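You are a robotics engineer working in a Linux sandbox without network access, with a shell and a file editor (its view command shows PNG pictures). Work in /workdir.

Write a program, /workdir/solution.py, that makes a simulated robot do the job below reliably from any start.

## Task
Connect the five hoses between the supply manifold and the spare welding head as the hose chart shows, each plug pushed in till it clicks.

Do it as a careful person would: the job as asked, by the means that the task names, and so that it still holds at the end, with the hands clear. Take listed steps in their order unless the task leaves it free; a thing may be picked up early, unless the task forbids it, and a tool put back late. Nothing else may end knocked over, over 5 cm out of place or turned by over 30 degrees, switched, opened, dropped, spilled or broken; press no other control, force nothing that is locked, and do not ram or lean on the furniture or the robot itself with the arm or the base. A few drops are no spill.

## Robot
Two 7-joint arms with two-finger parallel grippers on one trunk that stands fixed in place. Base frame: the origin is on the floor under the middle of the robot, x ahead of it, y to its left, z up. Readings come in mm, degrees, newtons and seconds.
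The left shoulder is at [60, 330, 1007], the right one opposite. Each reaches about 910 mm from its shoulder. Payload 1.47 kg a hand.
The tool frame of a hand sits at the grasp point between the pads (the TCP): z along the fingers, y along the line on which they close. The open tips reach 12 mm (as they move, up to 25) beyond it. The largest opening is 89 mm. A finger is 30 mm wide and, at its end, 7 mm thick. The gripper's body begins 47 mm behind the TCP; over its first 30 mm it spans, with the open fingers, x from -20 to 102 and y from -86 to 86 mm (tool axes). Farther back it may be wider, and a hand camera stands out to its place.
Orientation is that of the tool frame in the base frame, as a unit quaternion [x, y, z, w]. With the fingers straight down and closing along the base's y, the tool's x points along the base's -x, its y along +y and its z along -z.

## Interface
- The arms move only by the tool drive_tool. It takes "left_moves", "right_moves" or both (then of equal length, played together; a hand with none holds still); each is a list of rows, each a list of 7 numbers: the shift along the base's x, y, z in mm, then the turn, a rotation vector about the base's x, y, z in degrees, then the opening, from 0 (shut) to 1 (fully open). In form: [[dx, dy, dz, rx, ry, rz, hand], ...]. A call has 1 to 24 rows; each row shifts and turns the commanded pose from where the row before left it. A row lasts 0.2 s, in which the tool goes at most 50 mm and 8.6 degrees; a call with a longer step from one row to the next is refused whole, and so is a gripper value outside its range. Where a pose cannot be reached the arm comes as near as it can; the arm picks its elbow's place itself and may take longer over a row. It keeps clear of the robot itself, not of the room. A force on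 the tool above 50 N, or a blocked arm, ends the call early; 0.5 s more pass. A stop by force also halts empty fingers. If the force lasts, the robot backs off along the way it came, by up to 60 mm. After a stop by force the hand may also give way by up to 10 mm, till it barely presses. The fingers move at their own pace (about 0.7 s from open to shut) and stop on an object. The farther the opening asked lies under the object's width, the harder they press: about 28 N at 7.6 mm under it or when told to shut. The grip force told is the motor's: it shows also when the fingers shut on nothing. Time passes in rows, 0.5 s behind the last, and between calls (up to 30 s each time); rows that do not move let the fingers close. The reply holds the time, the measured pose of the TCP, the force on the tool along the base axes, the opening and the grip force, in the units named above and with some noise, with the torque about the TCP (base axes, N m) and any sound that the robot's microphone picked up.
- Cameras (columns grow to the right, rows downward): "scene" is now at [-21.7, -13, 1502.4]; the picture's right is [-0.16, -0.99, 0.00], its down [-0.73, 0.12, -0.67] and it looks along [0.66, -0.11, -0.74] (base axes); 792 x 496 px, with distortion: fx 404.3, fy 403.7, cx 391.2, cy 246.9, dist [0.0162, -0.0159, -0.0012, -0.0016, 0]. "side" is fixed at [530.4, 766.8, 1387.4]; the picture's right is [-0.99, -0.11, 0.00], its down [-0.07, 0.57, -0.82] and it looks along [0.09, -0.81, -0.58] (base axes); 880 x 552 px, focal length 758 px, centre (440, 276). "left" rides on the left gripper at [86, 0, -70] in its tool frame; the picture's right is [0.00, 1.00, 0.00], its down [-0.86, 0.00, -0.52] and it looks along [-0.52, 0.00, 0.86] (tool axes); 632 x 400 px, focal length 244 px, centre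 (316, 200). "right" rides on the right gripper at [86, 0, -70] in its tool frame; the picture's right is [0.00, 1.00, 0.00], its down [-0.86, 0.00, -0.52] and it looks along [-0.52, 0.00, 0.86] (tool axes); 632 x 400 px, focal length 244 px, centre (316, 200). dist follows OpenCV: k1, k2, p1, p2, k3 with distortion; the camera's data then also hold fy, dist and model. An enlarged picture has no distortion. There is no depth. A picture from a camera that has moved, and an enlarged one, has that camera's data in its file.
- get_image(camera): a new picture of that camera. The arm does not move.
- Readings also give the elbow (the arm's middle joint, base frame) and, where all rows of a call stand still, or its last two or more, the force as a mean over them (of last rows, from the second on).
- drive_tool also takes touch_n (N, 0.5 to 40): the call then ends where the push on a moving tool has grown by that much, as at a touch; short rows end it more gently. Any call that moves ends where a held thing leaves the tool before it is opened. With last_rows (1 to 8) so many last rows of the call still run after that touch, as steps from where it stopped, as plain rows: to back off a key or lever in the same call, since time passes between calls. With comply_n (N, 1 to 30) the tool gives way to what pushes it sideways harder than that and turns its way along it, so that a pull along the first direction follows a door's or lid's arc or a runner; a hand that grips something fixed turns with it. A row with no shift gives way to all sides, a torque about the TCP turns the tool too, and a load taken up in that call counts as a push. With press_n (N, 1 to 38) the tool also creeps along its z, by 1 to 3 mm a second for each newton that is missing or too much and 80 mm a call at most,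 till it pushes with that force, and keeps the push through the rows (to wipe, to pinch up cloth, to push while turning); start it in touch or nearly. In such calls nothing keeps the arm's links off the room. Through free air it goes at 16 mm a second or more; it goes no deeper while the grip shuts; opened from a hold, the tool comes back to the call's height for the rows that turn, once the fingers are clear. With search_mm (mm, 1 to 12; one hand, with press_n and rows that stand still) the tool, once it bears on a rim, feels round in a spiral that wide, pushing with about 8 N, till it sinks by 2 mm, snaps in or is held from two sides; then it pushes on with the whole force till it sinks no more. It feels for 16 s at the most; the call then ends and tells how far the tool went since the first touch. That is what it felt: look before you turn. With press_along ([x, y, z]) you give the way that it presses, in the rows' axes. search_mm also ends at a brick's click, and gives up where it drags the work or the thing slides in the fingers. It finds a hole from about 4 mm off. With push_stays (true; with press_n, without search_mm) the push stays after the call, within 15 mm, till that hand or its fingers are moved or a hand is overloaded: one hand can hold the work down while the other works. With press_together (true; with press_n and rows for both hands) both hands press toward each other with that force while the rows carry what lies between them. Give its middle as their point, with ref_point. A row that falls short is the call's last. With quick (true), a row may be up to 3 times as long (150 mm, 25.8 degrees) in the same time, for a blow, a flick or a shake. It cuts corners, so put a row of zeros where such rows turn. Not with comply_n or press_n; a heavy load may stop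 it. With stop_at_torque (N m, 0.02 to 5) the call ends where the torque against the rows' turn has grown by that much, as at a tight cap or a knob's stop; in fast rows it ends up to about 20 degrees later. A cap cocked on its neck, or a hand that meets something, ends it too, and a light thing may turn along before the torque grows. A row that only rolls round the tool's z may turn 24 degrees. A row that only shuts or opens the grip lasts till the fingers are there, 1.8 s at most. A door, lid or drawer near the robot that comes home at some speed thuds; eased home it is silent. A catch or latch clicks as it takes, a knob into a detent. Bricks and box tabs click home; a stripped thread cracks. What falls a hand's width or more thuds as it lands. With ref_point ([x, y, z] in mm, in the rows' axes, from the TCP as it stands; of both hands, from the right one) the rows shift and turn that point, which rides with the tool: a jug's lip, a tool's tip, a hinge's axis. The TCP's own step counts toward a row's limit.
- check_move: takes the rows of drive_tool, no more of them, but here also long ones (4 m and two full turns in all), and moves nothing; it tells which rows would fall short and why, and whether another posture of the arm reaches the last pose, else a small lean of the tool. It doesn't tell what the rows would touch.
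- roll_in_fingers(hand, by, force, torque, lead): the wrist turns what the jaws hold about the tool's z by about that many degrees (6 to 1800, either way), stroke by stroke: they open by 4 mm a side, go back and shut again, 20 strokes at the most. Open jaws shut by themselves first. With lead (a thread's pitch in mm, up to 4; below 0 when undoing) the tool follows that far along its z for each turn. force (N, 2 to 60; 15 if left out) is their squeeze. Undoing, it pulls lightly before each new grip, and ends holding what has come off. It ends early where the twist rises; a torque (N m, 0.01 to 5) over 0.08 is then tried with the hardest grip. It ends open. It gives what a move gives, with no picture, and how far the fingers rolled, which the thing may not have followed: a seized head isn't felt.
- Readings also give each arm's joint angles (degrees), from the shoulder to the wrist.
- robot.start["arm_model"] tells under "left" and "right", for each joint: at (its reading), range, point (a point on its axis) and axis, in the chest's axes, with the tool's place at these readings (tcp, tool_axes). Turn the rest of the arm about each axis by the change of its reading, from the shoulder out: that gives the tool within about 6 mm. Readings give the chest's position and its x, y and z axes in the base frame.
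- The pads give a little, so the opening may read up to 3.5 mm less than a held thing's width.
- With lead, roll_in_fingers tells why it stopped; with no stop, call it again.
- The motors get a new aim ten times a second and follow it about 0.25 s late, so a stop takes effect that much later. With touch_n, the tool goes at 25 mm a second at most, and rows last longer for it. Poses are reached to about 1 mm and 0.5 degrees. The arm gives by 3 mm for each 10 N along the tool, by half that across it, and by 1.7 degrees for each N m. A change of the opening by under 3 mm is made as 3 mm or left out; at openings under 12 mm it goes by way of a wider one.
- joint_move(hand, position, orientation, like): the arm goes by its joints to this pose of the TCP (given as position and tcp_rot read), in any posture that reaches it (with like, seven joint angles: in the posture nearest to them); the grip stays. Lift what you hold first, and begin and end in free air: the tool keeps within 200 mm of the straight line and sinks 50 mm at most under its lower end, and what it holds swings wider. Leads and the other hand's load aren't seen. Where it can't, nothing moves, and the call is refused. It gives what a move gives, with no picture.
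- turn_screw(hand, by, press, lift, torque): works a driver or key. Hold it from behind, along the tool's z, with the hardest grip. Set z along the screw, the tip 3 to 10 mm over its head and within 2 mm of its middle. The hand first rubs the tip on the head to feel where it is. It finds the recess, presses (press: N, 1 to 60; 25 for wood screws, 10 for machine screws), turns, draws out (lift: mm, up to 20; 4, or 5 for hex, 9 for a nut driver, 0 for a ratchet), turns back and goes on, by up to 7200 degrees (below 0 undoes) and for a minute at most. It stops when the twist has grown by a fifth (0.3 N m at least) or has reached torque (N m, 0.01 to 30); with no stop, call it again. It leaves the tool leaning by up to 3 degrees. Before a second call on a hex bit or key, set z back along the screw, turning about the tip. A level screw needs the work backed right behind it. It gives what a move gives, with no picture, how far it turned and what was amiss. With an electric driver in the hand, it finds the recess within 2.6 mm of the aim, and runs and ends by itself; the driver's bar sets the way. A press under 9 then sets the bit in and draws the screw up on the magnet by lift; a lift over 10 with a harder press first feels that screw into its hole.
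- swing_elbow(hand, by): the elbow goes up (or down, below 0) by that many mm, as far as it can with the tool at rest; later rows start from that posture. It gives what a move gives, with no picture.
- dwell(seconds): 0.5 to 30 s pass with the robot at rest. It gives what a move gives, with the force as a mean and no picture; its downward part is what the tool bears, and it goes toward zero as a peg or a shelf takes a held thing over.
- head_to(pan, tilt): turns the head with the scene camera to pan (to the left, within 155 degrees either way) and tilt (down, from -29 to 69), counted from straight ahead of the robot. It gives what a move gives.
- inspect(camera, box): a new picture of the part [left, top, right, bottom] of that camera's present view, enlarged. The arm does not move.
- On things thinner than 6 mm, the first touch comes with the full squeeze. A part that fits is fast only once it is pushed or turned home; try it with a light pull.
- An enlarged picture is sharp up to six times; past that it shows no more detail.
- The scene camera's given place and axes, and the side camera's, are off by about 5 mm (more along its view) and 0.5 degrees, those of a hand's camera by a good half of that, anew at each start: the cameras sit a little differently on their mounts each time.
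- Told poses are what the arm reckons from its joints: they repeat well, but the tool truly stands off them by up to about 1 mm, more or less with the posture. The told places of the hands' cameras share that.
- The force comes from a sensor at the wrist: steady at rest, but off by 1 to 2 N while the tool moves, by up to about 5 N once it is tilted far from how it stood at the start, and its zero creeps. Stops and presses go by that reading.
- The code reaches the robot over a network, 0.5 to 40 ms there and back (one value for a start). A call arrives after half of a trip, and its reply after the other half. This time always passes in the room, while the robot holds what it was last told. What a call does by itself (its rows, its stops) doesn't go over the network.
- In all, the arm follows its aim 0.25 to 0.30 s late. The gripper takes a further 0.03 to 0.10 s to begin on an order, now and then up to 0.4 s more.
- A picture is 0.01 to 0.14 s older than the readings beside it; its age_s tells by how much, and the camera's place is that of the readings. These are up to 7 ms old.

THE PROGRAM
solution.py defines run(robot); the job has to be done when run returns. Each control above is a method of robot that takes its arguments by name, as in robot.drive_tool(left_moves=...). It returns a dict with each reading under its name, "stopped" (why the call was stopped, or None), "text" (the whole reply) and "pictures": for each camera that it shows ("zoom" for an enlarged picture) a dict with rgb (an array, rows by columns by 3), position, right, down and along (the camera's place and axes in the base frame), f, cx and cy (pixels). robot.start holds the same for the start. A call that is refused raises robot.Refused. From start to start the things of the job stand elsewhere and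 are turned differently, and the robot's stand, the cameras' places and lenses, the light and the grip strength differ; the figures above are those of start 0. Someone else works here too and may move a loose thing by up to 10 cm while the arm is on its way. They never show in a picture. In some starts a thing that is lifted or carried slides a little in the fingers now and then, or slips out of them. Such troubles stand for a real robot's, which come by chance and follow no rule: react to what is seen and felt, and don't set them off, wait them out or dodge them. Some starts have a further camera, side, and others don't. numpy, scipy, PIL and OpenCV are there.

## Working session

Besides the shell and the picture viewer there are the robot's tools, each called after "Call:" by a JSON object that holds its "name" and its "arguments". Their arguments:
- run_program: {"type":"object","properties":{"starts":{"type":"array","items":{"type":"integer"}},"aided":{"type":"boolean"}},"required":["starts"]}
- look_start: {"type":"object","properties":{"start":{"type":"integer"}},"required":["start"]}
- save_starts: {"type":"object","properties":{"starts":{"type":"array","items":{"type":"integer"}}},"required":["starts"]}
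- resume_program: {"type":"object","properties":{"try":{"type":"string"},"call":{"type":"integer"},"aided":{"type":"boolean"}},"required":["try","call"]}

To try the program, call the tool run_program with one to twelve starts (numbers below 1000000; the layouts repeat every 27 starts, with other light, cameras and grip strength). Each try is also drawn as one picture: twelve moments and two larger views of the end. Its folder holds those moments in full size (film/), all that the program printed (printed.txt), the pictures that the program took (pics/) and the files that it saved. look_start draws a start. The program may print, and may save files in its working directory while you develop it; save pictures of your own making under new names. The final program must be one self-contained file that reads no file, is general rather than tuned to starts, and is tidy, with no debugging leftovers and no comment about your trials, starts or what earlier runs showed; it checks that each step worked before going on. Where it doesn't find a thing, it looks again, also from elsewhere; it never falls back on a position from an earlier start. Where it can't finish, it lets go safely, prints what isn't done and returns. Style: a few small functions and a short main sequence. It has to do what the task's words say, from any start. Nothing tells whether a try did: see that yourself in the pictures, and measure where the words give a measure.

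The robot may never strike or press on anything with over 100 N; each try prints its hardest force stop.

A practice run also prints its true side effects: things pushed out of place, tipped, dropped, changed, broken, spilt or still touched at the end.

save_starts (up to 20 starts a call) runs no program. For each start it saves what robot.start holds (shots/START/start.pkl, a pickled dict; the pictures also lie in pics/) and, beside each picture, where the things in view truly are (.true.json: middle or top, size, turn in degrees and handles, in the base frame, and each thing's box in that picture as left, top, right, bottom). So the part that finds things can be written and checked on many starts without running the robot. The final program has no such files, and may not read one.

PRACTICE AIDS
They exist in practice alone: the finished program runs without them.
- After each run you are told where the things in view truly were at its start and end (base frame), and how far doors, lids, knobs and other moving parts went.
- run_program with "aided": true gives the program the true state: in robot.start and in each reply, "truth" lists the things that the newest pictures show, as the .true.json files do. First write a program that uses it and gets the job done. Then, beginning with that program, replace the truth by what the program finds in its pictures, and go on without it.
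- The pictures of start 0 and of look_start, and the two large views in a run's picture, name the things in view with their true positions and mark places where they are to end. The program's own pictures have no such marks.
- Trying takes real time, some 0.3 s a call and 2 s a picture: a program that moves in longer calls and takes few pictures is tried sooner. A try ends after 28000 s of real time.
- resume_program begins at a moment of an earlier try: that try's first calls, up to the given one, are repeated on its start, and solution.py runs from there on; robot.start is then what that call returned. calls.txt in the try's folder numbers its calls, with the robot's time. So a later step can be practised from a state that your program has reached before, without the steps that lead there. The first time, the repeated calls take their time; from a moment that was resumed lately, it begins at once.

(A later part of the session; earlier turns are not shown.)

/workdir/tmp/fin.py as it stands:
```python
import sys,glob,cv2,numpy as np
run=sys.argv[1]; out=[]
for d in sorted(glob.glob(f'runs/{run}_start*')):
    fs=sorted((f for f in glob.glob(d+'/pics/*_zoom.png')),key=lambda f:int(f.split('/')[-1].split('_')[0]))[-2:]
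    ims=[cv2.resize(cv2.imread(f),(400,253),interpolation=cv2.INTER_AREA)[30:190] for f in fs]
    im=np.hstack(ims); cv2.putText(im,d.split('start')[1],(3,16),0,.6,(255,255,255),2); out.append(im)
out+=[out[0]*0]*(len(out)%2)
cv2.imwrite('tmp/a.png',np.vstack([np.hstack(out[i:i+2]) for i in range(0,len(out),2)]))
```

View /workdir/tmp/a.png

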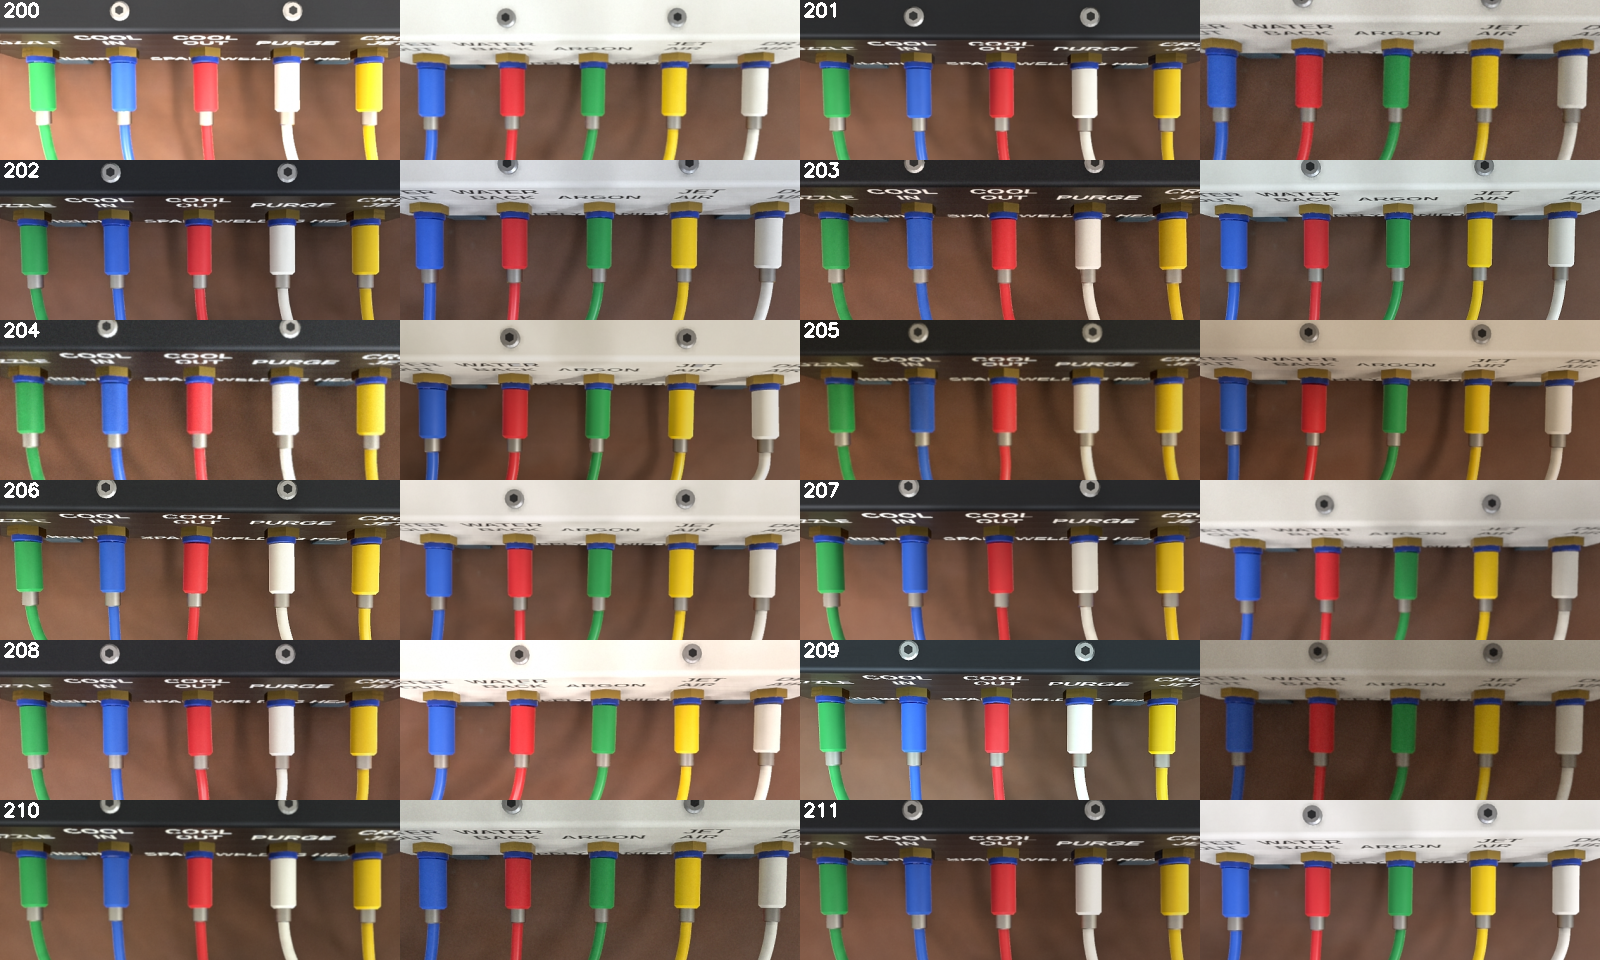

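View /workdir/runs/040_start208/film.png

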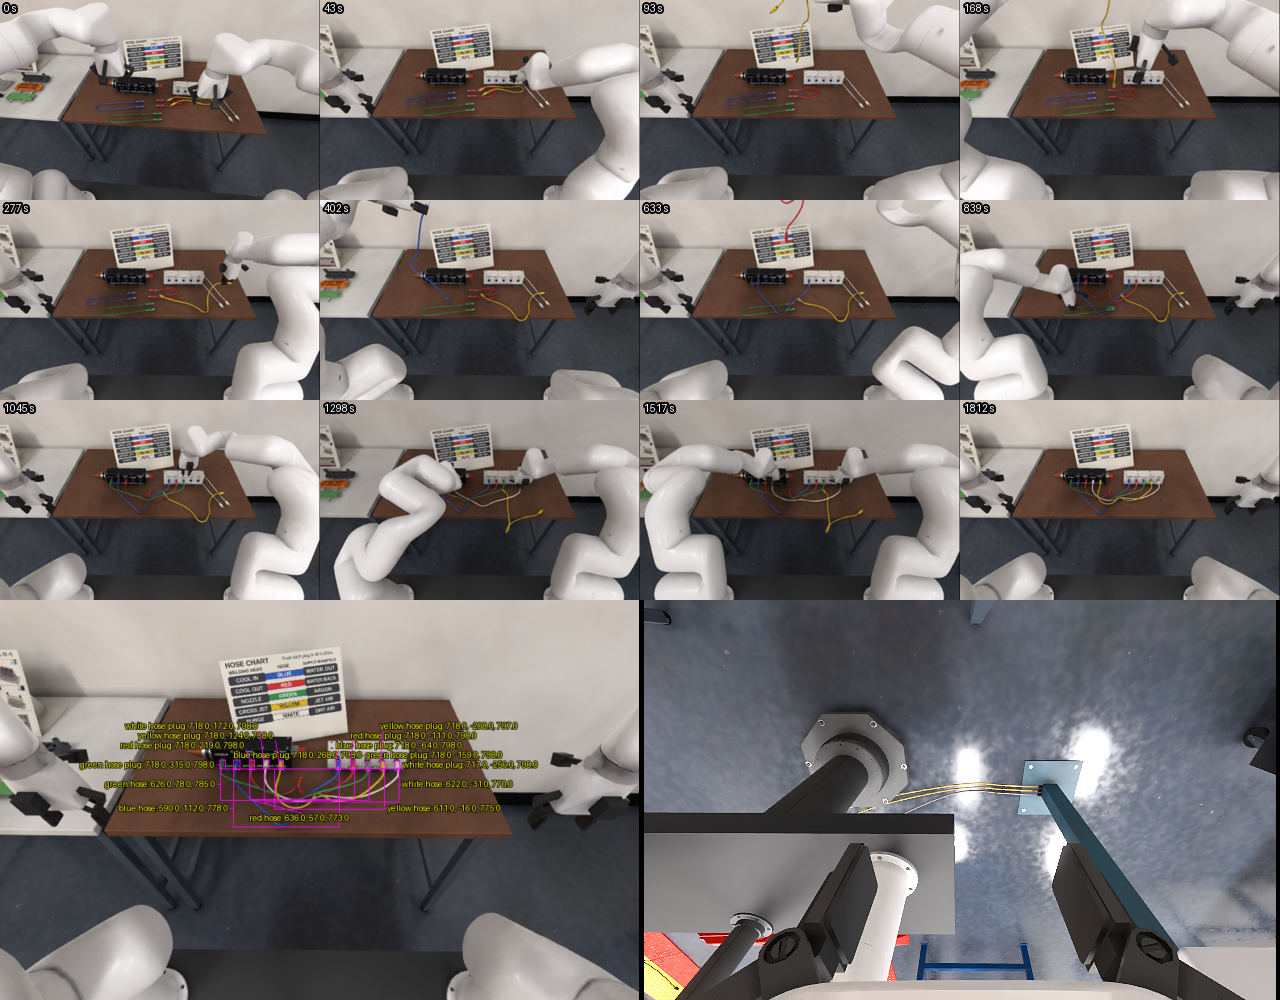

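Call:
{"name": "run_program", "arguments": {"starts": [212,213,214,215,216,217,218,219,220,221,222,223], "aided": false}}

```text
start 212: the program ran to its end; ended at 1034 s after 430 calls; force stops 0; side effects: none; picture: runs/041_start212/film.png
truly, at the start (base frame, mm): blue hose middle [624.0, 196.0, 745.0]; blue hose plug middle [690.0, 43.0, 747.0], turned 3.0 degrees; blue hose plug middle [644.0, 36.0, 747.0], turned 7.0 degrees; red hose middle [696.0, -213.0, 747.0]; red hose plug middle [641.0, -74.0, 747.0], turned -154.0 degrees; red hose plug middle [679.0, -48.0, 748.0], turned -176.0 degrees; green hose middle [530.0, 230.0, 743.0]; green hose plug middle [639.0, 106.0, 747.0], turned 32.0 degrees; green hose plug middle [601.0, 81.0, 747.0], turned 33.0 degrees; yellow hose middle [621.0, -264.0, 744.0]; yellow hose plug middle [547.0, -116.0, 747.0], turned 89.0 degrees; yellow hose plug middle [591.0, -102.0, 747.0], turned -171.0 degrees; white hose middle [741.0, -414.0, 744.0]; white hose plug middle [586.0, -470.0, 747.0], turned -131.0 degrees; white hose plug middle [576.0, -425.0, 747.0], turned 168.0 degrees
truly, at the end (base frame, mm): blue hose middle [581.0, 96.0, 776.0]; blue hose plug middle [718.0, 268.0, 798.0], turned -89.0 degrees; blue hose plug middle [718.0, -64.0, 798.0], turned 89.0 degrees; red hose middle [589.0, 66.0, 767.0]; red hose plug middle [718.0, -112.0, 798.0], turned 85.0 degrees; red hose plug middle [718.0, 220.0, 798.0], turned -89.0 degrees; green hose middle [626.0, 77.0, 790.0]; green hose plug middle [718.0, 316.0, 798.0], turned -88.0 degrees; green hose plug middle [718.0, -160.0, 798.0], turned 90.0 degrees; yellow hose middle [587.0, -42.0, 782.0]; yellow hose plug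 middle [718.0, -208.0, 798.0], turned -63.0 degrees; yellow hose plug middle [718.0, 124.0, 798.0], turned -90.0 degrees; white hose middle [617.0, -42.0, 798.0]; white hose plug middle [718.0, -256.0, 797.0], turned -47.0 degrees; white hose plug middle [718.0, 172.0, 798.0], turned -89.0 degrees
all five hoses are connected

start 213: the program ran to its end; ended at 1162 s after 483 calls; force stops 0; side effects: none; picture: runs/041_start213/film.png
truly, at the start (base frame, mm): blue hose middle [656.0, 199.0, 744.0]; blue hose plug middle [684.0, 37.0, 747.0], turned -138.0 degrees; blue hose plug middle [638.0, 35.0, 747.0], turned -35.0 degrees; red hose middle [686.0, -184.0, 748.0]; red hose plug middle [650.0, -51.0, 747.0], turned -148.0 degrees; red hose plug middle [641.0, -21.0, 748.0], turned -50.0 degrees; green hose middle [528.0, 259.0, 744.0]; green hose plug middle [568.0, 99.0, 747.0], turned -134.0 degrees; green hose plug middle [523.0, 94.0, 747.0], turned -31.0 degrees; yellow hose middle [579.0, -157.0, 744.0]; yellow hose plug middle [517.0, -4.0, 747.0], turned 141.0 degrees; yellow hose plug middle [561.0, 7.0, 747.0], turned 83.0 degrees; white hose middle [782.0, -462.0, 744.0]; white hose plug middle [617.0, -471.0, 747.0], turned 125.0 degrees; white hose plug middle [621.0, -425.0, 747.0], turned -132.0 degrees
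truly, at the end (base frame, mm): blue hose middle [584.0, 101.0, 773.0]; blue hose plug middle [718.0, -64.0, 798.0], turned -92.0 degrees; blue hose plug middle [718.0, 268.0, 798.0], turned 91.0 degrees; red hose middle [585.0, 51.0, 773.0]; red hose plug middle [718.0, -112.0, 798.0], turned -92.0 degrees; red hose plug middle [718.0, 220.0, 798.0], turned 91.0 degrees; green hose middle [624.0, 77.0, 793.0]; green hose plug middle [718.0, 316.0, 798.0], turned -89.0 degrees; green hose plug middle [718.0, -160.0, 798.0], turned 88.0 degrees; yellow hose middle [583.0, -42.0, 775.0]; yellow hose plug middle [718.0, 124.0, 798.0], turned -88.0 degrees; yellow hose plug middle [718.0, -208.0, 798.0], turned 90.0 degrees; white hose middle [615.0, -43.0, 801.0]; white hose plug middle [718.0, -256.0, 798.0], turned -85.0 degrees; white hose plug middle [718.0, 172.0, 798.0], turned -90.0 degrees
all five hoses are connected

start 214: the program ran to its end; ended at 1116 s after 453 calls; force stops 0; side effects: none; picture: runs/041_start214/film.png
truly, at the start (base frame, mm): blue hose middle [701.0, 182.0, 744.0]; blue hose plug middle [733.0, 20.0, 747.0], turned -137.0 degrees; blue hose plug middle [687.0, 18.0, 747.0], turned -34.0 degrees; red hose middle [586.0, -213.0, 744.0]; red hose plug middle [650.0, -61.0, 747.0], turned 151.0 degrees; red hose plug middle [663.0, -73.0, 747.0], turned 160.0 degrees; green hose middle [524.0, 265.0, 744.0]; green hose plug middle [578.0, 109.0, 747.0], turned -10.0 degrees; green hose plug middle [533.0, 101.0, 747.0], turned 6.0 degrees; yellow hose middle [529.0, -222.0, 746.0]; yellow hose plug middle [521.0, -57.0, 747.0], turned -3.0 degrees; yellow hose plug middle [535.0, -63.0, 747.0],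 turned 7.0 degrees; white hose middle [698.0, -470.0, 744.0]; white hose plug middle [541.0, -423.0, 747.0], turned 154.0 degrees; white hose plug middle [560.0, -382.0, 747.0], turned 170.0 degrees
truly, at the end (base frame, mm): blue hose middle [583.0, 101.0, 775.0]; blue hose plug middle [718.0, -64.0, 798.0], turned -92.0 degrees; blue hose plug middle [718.0, 268.0, 798.0], turned 93.0 degrees; red hose middle [582.0, 49.0, 779.0]; red hose plug middle [718.0, -112.0, 798.0], turned -90.0 degrees; red hose plug middle [718.0, 220.0, 798.0], turned 92.0 degrees; green hose middle [622.0, 78.0, 797.0]; green hose plug middle [718.0, 316.0, 798.0], turned -88.0 degrees; green hose plug middle [718.0, -160.0, 798.0], turned 89.0 degrees; yellow hose middle [585.0, -35.0, 780.0]; yellow hose plug middle [718.0, -208.0, 798.0], turned -90.0 degrees; yellow hose plug middle [718.0, 124.0, 798.0], turned 91.0 degrees; white hose middle [612.0, -44.0, 807.0]; white hose plug middle [718.0, -256.0, 798.0], turned -97.0 degrees; white hose plug middle [718.0, 172.0, 798.0], turned -89.0 degrees
all five hoses are connected

start 215: the program ran to its end; ended at 1081 s after 441 calls; force stops 0; side effects: none; picture: runs/041_start215/film.png
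truly, at the start (base frame, mm): blue hose middle [609.0, 227.0, 748.0]; blue hose plug middle [704.0, 94.0, 747.0], turned 21.0 degrees; blue hose plug middle [663.0, 73.0, 747.0], turned 27.0 degrees; red hose middle [620.0, -228.0, 745.0]; red hose plug middle [659.0, -70.0, 747.0], turned 75.0 degrees; red hose plug middle [683.0, -81.0, 749.0], turned -135.0 degrees; green hose middle [622.0, 352.0, 744.0]; green hose plug middle [595.0, 189.0, 747.0], turned -102.0 degrees; green hose plug middle [552.0, 203.0, 747.0], turned -175.0 degrees; yellow hose middle [521.0, -65.0, 743.0]; yellow hose plug middle [565.0, 98.0, 747.0], turned -20.0 degrees; yellow hose plug middle [604.0, 72.0, 747.0], turned -20.0 degrees; white hose middle [782.0, -369.0, 744.0]; white hose plug middle [646.0, -463.0, 747.0], turned 157.0 degrees; white hose plug middle [626.0, -421.0, 747.0], turned -101.0 degrees
truly, at the end (base frame, mm): blue hose middle [583.0, 95.0, 771.0]; blue hose plug middle [718.0, -64.0, 798.0], turned -91.0 degrees; blue hose plug middle [718.0, 268.0, 798.0], turned 90.0 degrees; red hose middle [583.0, 55.0, 772.0]; red hose plug middle [718.0, 220.0, 798.0], turned -89.0 degrees; red hose plug middle [718.0, -112.0, 798.0], turned 89.0 degrees; green hose middle [637.0, 79.0, 800.0]; green hose plug middle [718.0, -160.0, 798.0], turned 89.0 degrees; green hose plug middle [718.0, 315.0, 798.0], turned -82.0 degrees; yellow hose middle [586.0, -38.0, 768.0]; yellow hose plug middle [718.0, -208.0, 798.0], turned -79.0 degrees; yellow hose plug middle [718.0, 124.0, 798.0], turned -90.0 degrees; white hose middle [605.0, -42.0, 788.0]; white hose plug middle [718.0, 172.0, 798.0], turned -88.0 degrees; white hose plug middle [718.0, -256.0, 798.0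], turned -87.0 degrees
setback: the right hand did not arrive (stopped in row 4 (right hand): the held thing left the tool; the commanded pose is now the measured one)
all five hoses are connected

start 216: the program ran to its end; ended at 1068 s after 444 calls; force stops 0; side effects: none; picture: runs/041_start216/film.png
truly, at the start (base frame, mm): blue hose middle [695.0, 156.0, 746.0]; blue hose plug middle [771.0, 22.0, 747.0], turned -30.0 degrees; blue hose plug middle [731.0, 43.0, 747.0], turned 149.0 degrees; red hose middle [672.0, -244.0, 744.0]; red hose plug middle [634.0, -102.0, 747.0], turned -150.0 degrees; red hose plug middle [673.0, -79.0, 747.0], turned 37.0 degrees; green hose middle [630.0, 154.0, 744.0]; green hose plug middle [686.0, -1.0, 747.0], turned -36.0 degrees; green hose plug middle [641.0, -11.0, 747.0], turned -126.0 degrees; yellow hose middle [570.0, -135.0, 744.0]; yellow hose plug middle [525.0, 23.0, 747.0], turned 48.0 degrees; yellow hose plug middle [570.0, 29.0, 747.0], turned 151.0 degrees; white hose middle [781.0, -374.0, 744.0]; white hose plug middle [625.0, -425.0, 747.0], turned -92.0 degrees; white hose plug middle [617.0, -380.0, 747.0], turned 100.0 degrees
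truly, at the end (base frame, mm): blue hose middle [611.0, 107.0, 769.0]; blue hose plug middle [718.0, -64.0, 798.0], turned 98.0 degrees; blue hose plug middle [718.0, 268.0, 798.0], turned 91.0 degrees; red hose middle [611.0, 61.0, 769.0]; red hose plug middle [718.0, -112.0, 798.0], turned -66.0 degrees; red hose plug middle [718.0, 220.0, 798.0], turned -90.0 degrees; green hose middle [625.0, 79.0, 801.0]; green hose plug middle [718.0, -159.0, 798.0], turned -92.0 degrees; green hose plug middle [718.0, 315.0, 798.0], turned 92.0 degrees; yellow hose middle [583.0, -35.0, 781.0]; yellow hose plug middle [718.0, 124.0, 798.0], turned -86.0 degrees; yellow hose plug middle [718.0, -208.0, 798.0], turned 89.0 degrees; white hose middle [620.0, -42.0, 807.0]; white hose plug middle [716.0, -256.0, 798.0], turned -93.0 degrees; white hose plug middle [718.0, 172.0, 798.0], turned -90.0 degrees
all five hoses are connected

start 217: the program ran to its end; ended at 1045 s after 431 calls; force stops 0; side effects: none; picture: runs/041_start217/film.png
truly, at the start (base frame, mm): blue hose middle [622.0, 285.0, 744.0]; blue hose plug middle [690.0, 135.0, 747.0], turned -123.0 degrees; blue hose plug middle [646.0, 122.0, 747.0], turned -21.0 degrees; red hose middle [655.0, -107.0, 744.0]; red hose plug middle [576.0, 41.0, 747.0], turned -175.0 degrees; red hose plug middle [622.0, 46.0, 747.0], turned 7.0 degrees; green hose middle [528.0, 337.0, 744.0]; green hose plug middle [575.0, 179.0, 747.0], turned -131.0 degrees; green hose plug middle [529.0, 172.0, 747.0], turned -29.0 degrees; yellow hose middle [642.0, -200.0, 744.0]; yellow hose plug middle [556.0, -67.0, 747.0], turned -147.0 degrees; yellow hose plug middle [594.0, -40.0, 747.0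], turned 37.0 degrees; white hose middle [762.0, -518.0, 744.0]; white hose plug middle [604.0, -469.0, 747.0], turned 66.0 degrees; white hose plug middle [624.0, -428.0, 747.0], turned 67.0 degrees
truly, at the end (base frame, mm): blue hose middle [585.0, 98.0, 770.0]; blue hose plug middle [718.0, -64.0, 798.0], turned 90.0 degrees; blue hose plug middle [718.0, 268.0, 798.0], turned -76.0 degrees; red hose middle [589.0, 48.0, 780.0]; red hose plug middle [718.0, 220.0, 798.0], turned -89.0 degrees; red hose plug middle [718.0, -112.0, 798.0], turned 91.0 degrees; green hose middle [631.0, 78.0, 802.0]; green hose plug middle [718.0, -159.0, 798.0], turned 88.0 degrees; green hose plug middle [718.0, 316.0, 798.0], turned -84.0 degrees; yellow hose middle [589.0, -38.0, 783.0]; yellow hose plug middle [718.0, -208.0, 798.0], turned -80.0 degrees; yellow hose plug middle [718.0, 124.0, 798.0], turned -89.0 degrees; white hose middle [622.0, -39.0, 809.0]; white hose plug middle [718.0, -256.0, 798.0], turned -96.0 degrees; white hose plug middle [718.0, 172.0, 798.0], turned -89.0 degrees
setback: the fingers closed to 10.4 mm instead of on the red hose
all five hoses are connected

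start 218: the program ran to its end; ended at 1375 s after 587 calls; force stops 0; side effects: none; picture: runs/041_start218/film.png
truly, at the start (base frame, mm): blue hose middle [700.0, 157.0, 744.0]; blue hose plug middle [788.0, 16.0, 747.0], turned 5.0 degrees; blue hose plug middle [742.0, 11.0, 747.0], turned -173.0 degrees; red hose middle [594.0, -140.0, 744.0]; red hose plug middle [595.0, 25.0, 747.0], turned 117.0 degrees; red hose plug middle [641.0, 18.0, 747.0], turned 60.0 degrees; green hose middle [698.0, 242.0, 746.0]; green hose plug middle [688.0, 74.0, 747.0], turned -3.0 degrees; green hose plug middle [649.0, 100.0, 747.0], turned 125.0 degrees; yellow hose middle [675.0, -256.0, 745.0]; yellow hose plug middle [655.0, -93.0, 747.0], turned -1.0 degrees; yellow hose plug middle [692.0, -93.0, 747.0], turned 0.0 degrees; white hose middle [739.0, -340.0, 744.0]; white hose plug middle [608.0, -442.0, 747.0], turned 124.0 degrees; white hose plug middle [585.0, -395.0, 747.0], turned 26.0 degrees
truly, at the end (base frame, mm): blue hose middle [592.0, 111.0, 773.0]; blue hose plug middle [718.0, -64.0, 798.0], turned -92.0 degrees; blue hose plug middle [718.0, 268.0, 798.0], turned 92.0 degrees; red hose middle [582.0, 55.0, 774.0]; red hose plug middle [718.0, 220.0, 798.0], turned -86.0 degrees; red hose plug middle [718.0, -112.0, 798.0], turned 88.0 degrees; green hose middle [637.0, 80.0, 788.0]; green hose plug middle [718.0, -159.0, 798.0], turned -93.0 degrees; green hose plug middle [718.0, 316.0, 798.0], turned 92.0 degrees; yellow hose middle [582.0, -44.0, 778.0]; yellow hose plug middle [718.0, -208.0, 798.0], turned -89.0 degrees; yellow hose plug middle [718.0, 124.0, 798.0], turned 91.0 degrees; white hose middle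 [624.0, -39.0, 790.0]; white hose plug middle [718.0, -256.0, 798.0], turned 89.0 degrees; white hose plug middle [718.0, 172.0, 798.0], turned 91.0 degrees
setback: no place to grip the red hose where it was seen
setback: no place to grip the red hose where it was seen
all five hoses are connected

start 219: the program ran to its end; ended at 1576 s after 649 calls; force stops 1, the hardest at 50 N; side effects: none; picture: runs/041_start219/film.png
truly, at the start (base frame, mm): blue hose middle [701.0, 126.0, 744.0]; blue hose plug middle [803.0, 14.0, 747.0], turned -19.0 degrees; blue hose plug middle [759.0, 28.0, 747.0], turned 163.0 degrees; red hose middle [702.0, -197.0, 744.0]; red hose plug middle [641.0, -57.0, 747.0], turned -147.0 degrees; red hose plug middle [679.0, -31.0, 747.0], turned 38.0 degrees; green hose middle [554.0, 305.0, 744.0]; green hose plug middle [597.0, 146.0, 747.0], turned -35.0 degrees; green hose plug middle [551.0, 141.0, 747.0], turned -127.0 degrees; yellow hose middle [596.0, -90.0, 744.0]; yellow hose plug middle [631.0, 55.0, 747.0], turned 177.0 degrees; yellow hose plug middle [677.0, 54.0, 747.0], turned 1.0 degrees; white hose middle [729.0, -350.0, 744.0]; white hose plug middle [602.0, -452.0, 747.0], turned -74.0 degrees; white hose plug middle [576.0, -414.0, 747.0], turned -86.0 degrees
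truly, at the end (base frame, mm): blue hose middle [595.0, 77.0, 769.0]; blue hose plug middle [717.0, 268.0, 798.0], turned -84.0 degrees; blue hose plug middle [718.0, -64.0, 798.0], turned 90.0 degrees; red hose middle [590.0, 46.0, 772.0]; red hose plug middle [718.0, -112.0, 798.0], turned -92.0 degrees; red hose plug middle [718.0, 220.0, 798.0], turned 91.0 degrees; green hose middle [625.0, 78.0, 790.0]; green hose plug middle [718.0, 316.0, 798.0], turned -88.0 degrees; green hose plug middle [718.0, -160.0, 798.0], turned 88.0 degrees; yellow hose middle [600.0, -45.0, 771.0]; yellow hose plug middle [718.0, -208.0, 798.0], turned -90.0 degrees; yellow hose plug middle [718.0, 124.0, 798.0], turned -89.0 degrees; white hose middle [617.0, -41.0, 793.0]; white hose plug middle [718.0, -256.0, 798.0], turned -80.0 degrees; white hose plug middle [718.0, 172.0, 798.0], turned -90.0 degrees
all five hoses are connected

start 220: the program ran to its end; ended at 2237 s after 1015 calls; force stops 0; side effects: none; picture: runs/041_start220/film.png
truly, at the start (base frame, mm): blue hose middle [659.0, 76.0, 763.0]; blue hose plug middle [735.0, 35.0, 747.0], turned -27.0 degrees; blue hose plug middle [693.0, 58.0, 750.0], turned -38.0 degrees; red hose middle [695.0, -221.0, 744.0]; red hose plug middle [629.0, -72.0, 747.0], turned -172.0 degrees; red hose plug middle [672.0, -55.0, 747.0], turned 175.0 degrees; green hose middle [665.0, 181.0, 744.0]; green hose plug middle [609.0, 26.0, 747.0], turned 154.0 degrees; green hose plug middle [568.0, 48.0, 747.0], turned -28.0 degrees; yellow hose middle [494.0, -171.0, 739.0]; yellow hose plug middle [539.0, -13.0, 747.0], turned -27.0 degrees; yellow hose plug middle [581.0, -32.0, 747.0],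 turned -25.0 degrees; white hose middle [739.0, -390.0, 744.0]; white hose plug middle [585.0, -448.0, 747.0], turned 136.0 degrees; white hose plug middle [575.0, -404.0, 747.0], turned -109.0 degrees
truly, at the end (base frame, mm): blue hose middle [626.0, 131.0, 774.0]; blue hose plug middle [718.0, -64.0, 798.0], turned -91.0 degrees; blue hose plug middle [718.0, 268.0, 798.0], turned -89.0 degrees; red hose middle [583.0, 55.0, 773.0]; red hose plug middle [718.0, -112.0, 798.0], turned -90.0 degrees; red hose plug middle [718.0, 220.0, 798.0], turned 92.0 degrees; green hose middle [634.0, 72.0, 788.0]; green hose plug middle [718.0, 315.0, 798.0], turned -88.0 degrees; green hose plug middle [718.0, -160.0, 798.0], turned 88.0 degrees; yellow hose middle [586.0, -46.0, 765.0]; yellow hose plug middle [718.0, -208.0, 798.0], turned 91.0 degrees; yellow hose plug middle [718.0, 124.0, 798.0], turned -85.0 degrees; white hose middle [617.0, -42.0, 798.0]; white hose plug middle [718.0, -256.0, 798.0], turned -73.0 degrees; white hose plug middle [718.0, 172.0, 798.0], turned -90.0 degrees
setback: the hanging blue plug cannot be taken
setback: the hanging blue plug cannot be taken
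setback: the fingers closed to 0.0 mm instead of on the blue hose
setback: the fingers closed to 0.0 mm instead of on the blue hose
setback: the fingers closed to 0.0 mm instead of on the blue hose
setback: the fingers closed to 0.0 mm instead of on the blue hose
setback: the fingers closed to 0.0 mm instead of on the blue hose
setback: the fingers closed to 0.0 mm instead of on the blue hose
setback: the fingers closed to 0.0 mm instead of on the blue hose
setback: the fingers closed to 0.0 mm instead of on the blue hose
setback: the fingers closed to 0.0 mm instead of on the blue hose
setback: the fingers closed to 0.0 mm instead of on the blue hose
setback: the fingers closed to 0.0 mm instead of on the blue hose
setback: the fingers closed to 0.0 mm instead of on the blue hose
all five hoses are connected

start 221: the program ran to its end; ended at 980 s after 402 calls; force stops 0; side effects: none; picture: runs/041_start221/film.png
truly, at the start (base frame, mm): blue hose middle [701.0, 283.0, 744.0]; blue hose plug middle [688.0, 116.0, 747.0], turned -135.0 degrees; blue hose plug middle [645.0, 132.0, 747.0], turned 166.0 degrees; red hose middle [696.0, -224.0, 744.0]; red hose plug middle [647.0, -81.0, 747.0], turned -155.0 degrees; red hose plug middle [687.0, -58.0, 747.0], turned -179.0 degrees; green hose middle [512.0, 243.0, 743.0]; green hose plug middle [568.0, 88.0, 747.0], turned 12.0 degrees; green hose plug middle [523.0, 78.0, 747.0], turned 12.0 degrees; yellow hose middle [584.0, -223.0, 744.0]; yellow hose plug middle [543.0, -64.0, 747.0], turned 46.0 degrees; yellow hose plug middle [589.0, -59.0, 747.0], turned 149.0 degrees; white hose middle [722.0, -491.0, 744.0]; white hose plug middle [573.0, -421.0, 747.0], turned 84.0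 degrees; white hose plug middle [598.0, -382.0, 747.0], turned -160.0 degrees
truly, at the end (base frame, mm): blue hose middle [583.0, 100.0, 773.0]; blue hose plug middle [718.0, -64.0, 798.0], turned -92.0 degrees; blue hose plug middle [718.0, 268.0, 798.0], turned 90.0 degrees; red hose middle [592.0, 65.0, 773.0]; red hose plug middle [718.0, -112.0, 798.0], turned 67.0 degrees; red hose plug middle [718.0, 220.0, 798.0], turned -90.0 degrees; green hose middle [621.0, 78.0, 796.0]; green hose plug middle [718.0, 315.0, 798.0], turned -87.0 degrees; green hose plug middle [718.0, -160.0, 798.0], turned 88.0 degrees; yellow hose middle [585.0, -50.0, 779.0]; yellow hose plug middle [718.0, 123.0, 798.0], turned -88.0 degrees; yellow hose plug middle [718.0, -208.0, 798.0], turned -76.0 degrees; white hose middle [617.0, -43.0, 802.0]; white hose plug middle [718.0, -256.0, 797.0], turned -72.0 degrees; white hose plug middle [718.0, 172.0, 798.0], turned -90.0 degrees
all five hoses are connected

start 222: the program ran to its end; ended at 1061 s after 434 calls; force stops 0; side effects: none; picture: runs/041_start222/film.png
truly, at the start (base frame, mm): blue hose middle [709.0, 242.0, 744.0]; blue hose plug middle [716.0, 74.0, 747.0], turned -23.0 degrees; blue hose plug middle [673.0, 90.0, 747.0], turned 160.0 degrees; red hose middle [603.0, -122.0, 744.0]; red hose plug middle [552.0, 36.0, 747.0], turned 168.0 degrees; red hose plug middle [597.0, 28.0, 747.0], turned -9.0 degrees; green hose middle [504.0, 268.0, 743.0]; green hose plug middle [560.0, 113.0, 747.0], turned 12.0 degrees; green hose plug middle [515.0, 103.0, 747.0], turned 13.0 degrees; yellow hose middle [535.0, -241.0, 744.0]; yellow hose plug middle [525.0, -76.0,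 747.0], turned 161.0 degrees; yellow hose plug middle [571.0, -80.0, 747.0], turned -4.0 degrees; white hose middle [804.0, -371.0, 744.0]; white hose plug middle [671.0, -468.0, 747.0], turned 158.0 degrees; white hose plug middle [649.0, -428.0, 747.0], turned -99.0 degrees
truly, at the end (base frame, mm): blue hose middle [587.0, 111.0, 774.0]; blue hose plug middle [718.0, -64.0, 798.0], turned -93.0 degrees; blue hose plug middle [718.0, 268.0, 798.0], turned 91.0 degrees; red hose middle [592.0, 47.0, 776.0]; red hose plug middle [718.0, 220.0, 798.0], turned -82.0 degrees; red hose plug middle [718.0, -112.0, 798.0], turned 89.0 degrees; green hose middle [623.0, 77.0, 792.0]; green hose plug middle [718.0, 315.0, 798.0], turned -88.0 degrees; green hose plug middle [718.0, -160.0, 798.0], turned -105.0 degrees; yellow hose middle [585.0, -37.0, 787.0]; yellow hose plug middle [718.0, -208.0, 798.0], turned -11.0 degrees; yellow hose plug middle [718.0, 124.0, 798.0], turned -90.0 degrees; white hose middle [606.0, -41.0, 782.0]; white hose plug middle [718.0, 172.0, 798.0], turned -89.0 degrees; white hose plug middle [718.0, -256.0, 798.0], turned -78.0 degrees
all five hoses are connected

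start 223: the program ran to its end; ended at 1142 s after 505 calls; force stops 0; side effects: yellow hose a on the floor; yellow hose b on the floor; picture: runs/041_start223/film.png
truly, at the start (base frame, mm): blue hose middle [601.0, 273.0, 745.0]; blue hose plug middle [671.0, 125.0, 747.0], turned -161.0 degrees; blue hose plug middle [607.0, 106.0, 747.0], turned -175.0 degrees; red hose middle [524.0, -118.0, 743.0]; red hose plug middle [568.0, 41.0, 747.0], turned -24.0 degrees; red hose plug middle [610.0, 22.0, 747.0], turned -24.0 degrees; green hose middle [576.0, 341.0, 746.0]; green hose plug middle [597.0, 177.0, 753.0], turned -9.0 degrees; green hose plug middle [503.0, 184.0, 747.0], turned -18.0 degrees; yellow hose middle [664.0, -151.0, 747.0]; yellow hose plug middle [667.0, -33.0, 747.0], turned 53.0 degrees; yellow hose plug middle [703.0, -4.0, 747.0], turned 38.0 degrees; white hose middle [697.0, -444.0, 744.0]; white hose plug middle [534.0, -423.0, 747.0], turned 115.0 degrees; white hose plug middle [546.0, -379.0, 747.0], turned -143.0 degrees
truly, at the end (base frame, mm): blue hose middle [580.0, 100.0, 775.0]; blue hose plug middle [718.0, 268.0, 798.0], turned -89.0 degrees; blue hose plug middle [718.0, -64.0, 798.0], turned 87.0 degrees; red hose middle [589.0, 60.0, 776.0]; red hose plug middle [718.0, -112.0, 797.0], turned -78.0 degrees; red hose plug middle [718.0, 220.0, 798.0], turned -90.0 degrees; green hose middle [635.0, 79.0, 793.0]; green hose plug middle [718.0, -159.0, 798.0], turned 87.0 degrees; green hose plug middle [718.0, 315.0, 798.0], turned -84.0 degrees; yellow hose middle [465.0, -482.0, 6.0]; yellow hose plug middle [333.0, -432.0, 7.0], turned -127.0 degrees; yellow hose plug middle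 [316.0, -557.0, 7.0], turned -102.0 degrees; white hose middle [619.0, -43.0, 798.0]; white hose plug middle [718.0, -256.0, 797.0], turned -70.0 degrees; white hose plug middle [718.0, 172.0, 798.0], turned -88.0 degrees
setback: the hose slipped from the left hand
not done: yellow hose to CROSS JET
not done: yellow hose to JET AIR
```

```bash
cd /workdir; python3 tmp/fin.py 041; cat runs/041_start216/printed.txt; tail -42 runs/041_start216/calls.txt | awk '{printf "%s ", $0; if (NR%4==0) print ""}'
```

```text
all five hoses are connected
403 984.6 s drive_tool 404 985.6 s drive_tool 405 987.5 s drive_tool 406 990.6 s drive_tool 
407 992.8 s drive_tool 408 994.9 s drive_tool 409 997.1 s drive_tool 410 999.3 s drive_tool 
411 1001.4 s drive_tool 412 1003.2 s drive_tool 413 1007.4 s drive_tool 414 1010.4 s drive_tool 
415 1011.4 s dwell 416 1011.5 s inspect 417 1012.9 s drive_tool 418 1014.0 s drive_tool 
419 1017.3 s drive_tool 420 1019.5 s drive_tool 421 1021.7 s drive_tool 422 1023.8 s drive_tool 
423 1026.0 s drive_tool 424 1028.2 s drive_tool 425 1030.3 s drive_tool 426 1032.5 s drive_tool 
427 1034.3 s drive_tool 428 1038.5 s drive_tool 429 1041.5 s drive_tool 430 1045.5 s joint_move 
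431 1049.2 s drive_tool 432 1050.3 s dwell 433 1050.3 s inspect 434 1053.4 s drive_tool 
435 1053.4 s inspect 436 1053.5 s inspect 437 1056.5 s drive_tool 438 1057.5 s dwell 
439 1057.5 s inspect 440 1060.4 s drive_tool 441 1063.5 s drive_tool 442 1064.5 s dwell 
443 1064.6 s inspect 444 1068.4 s drive_tool 
```

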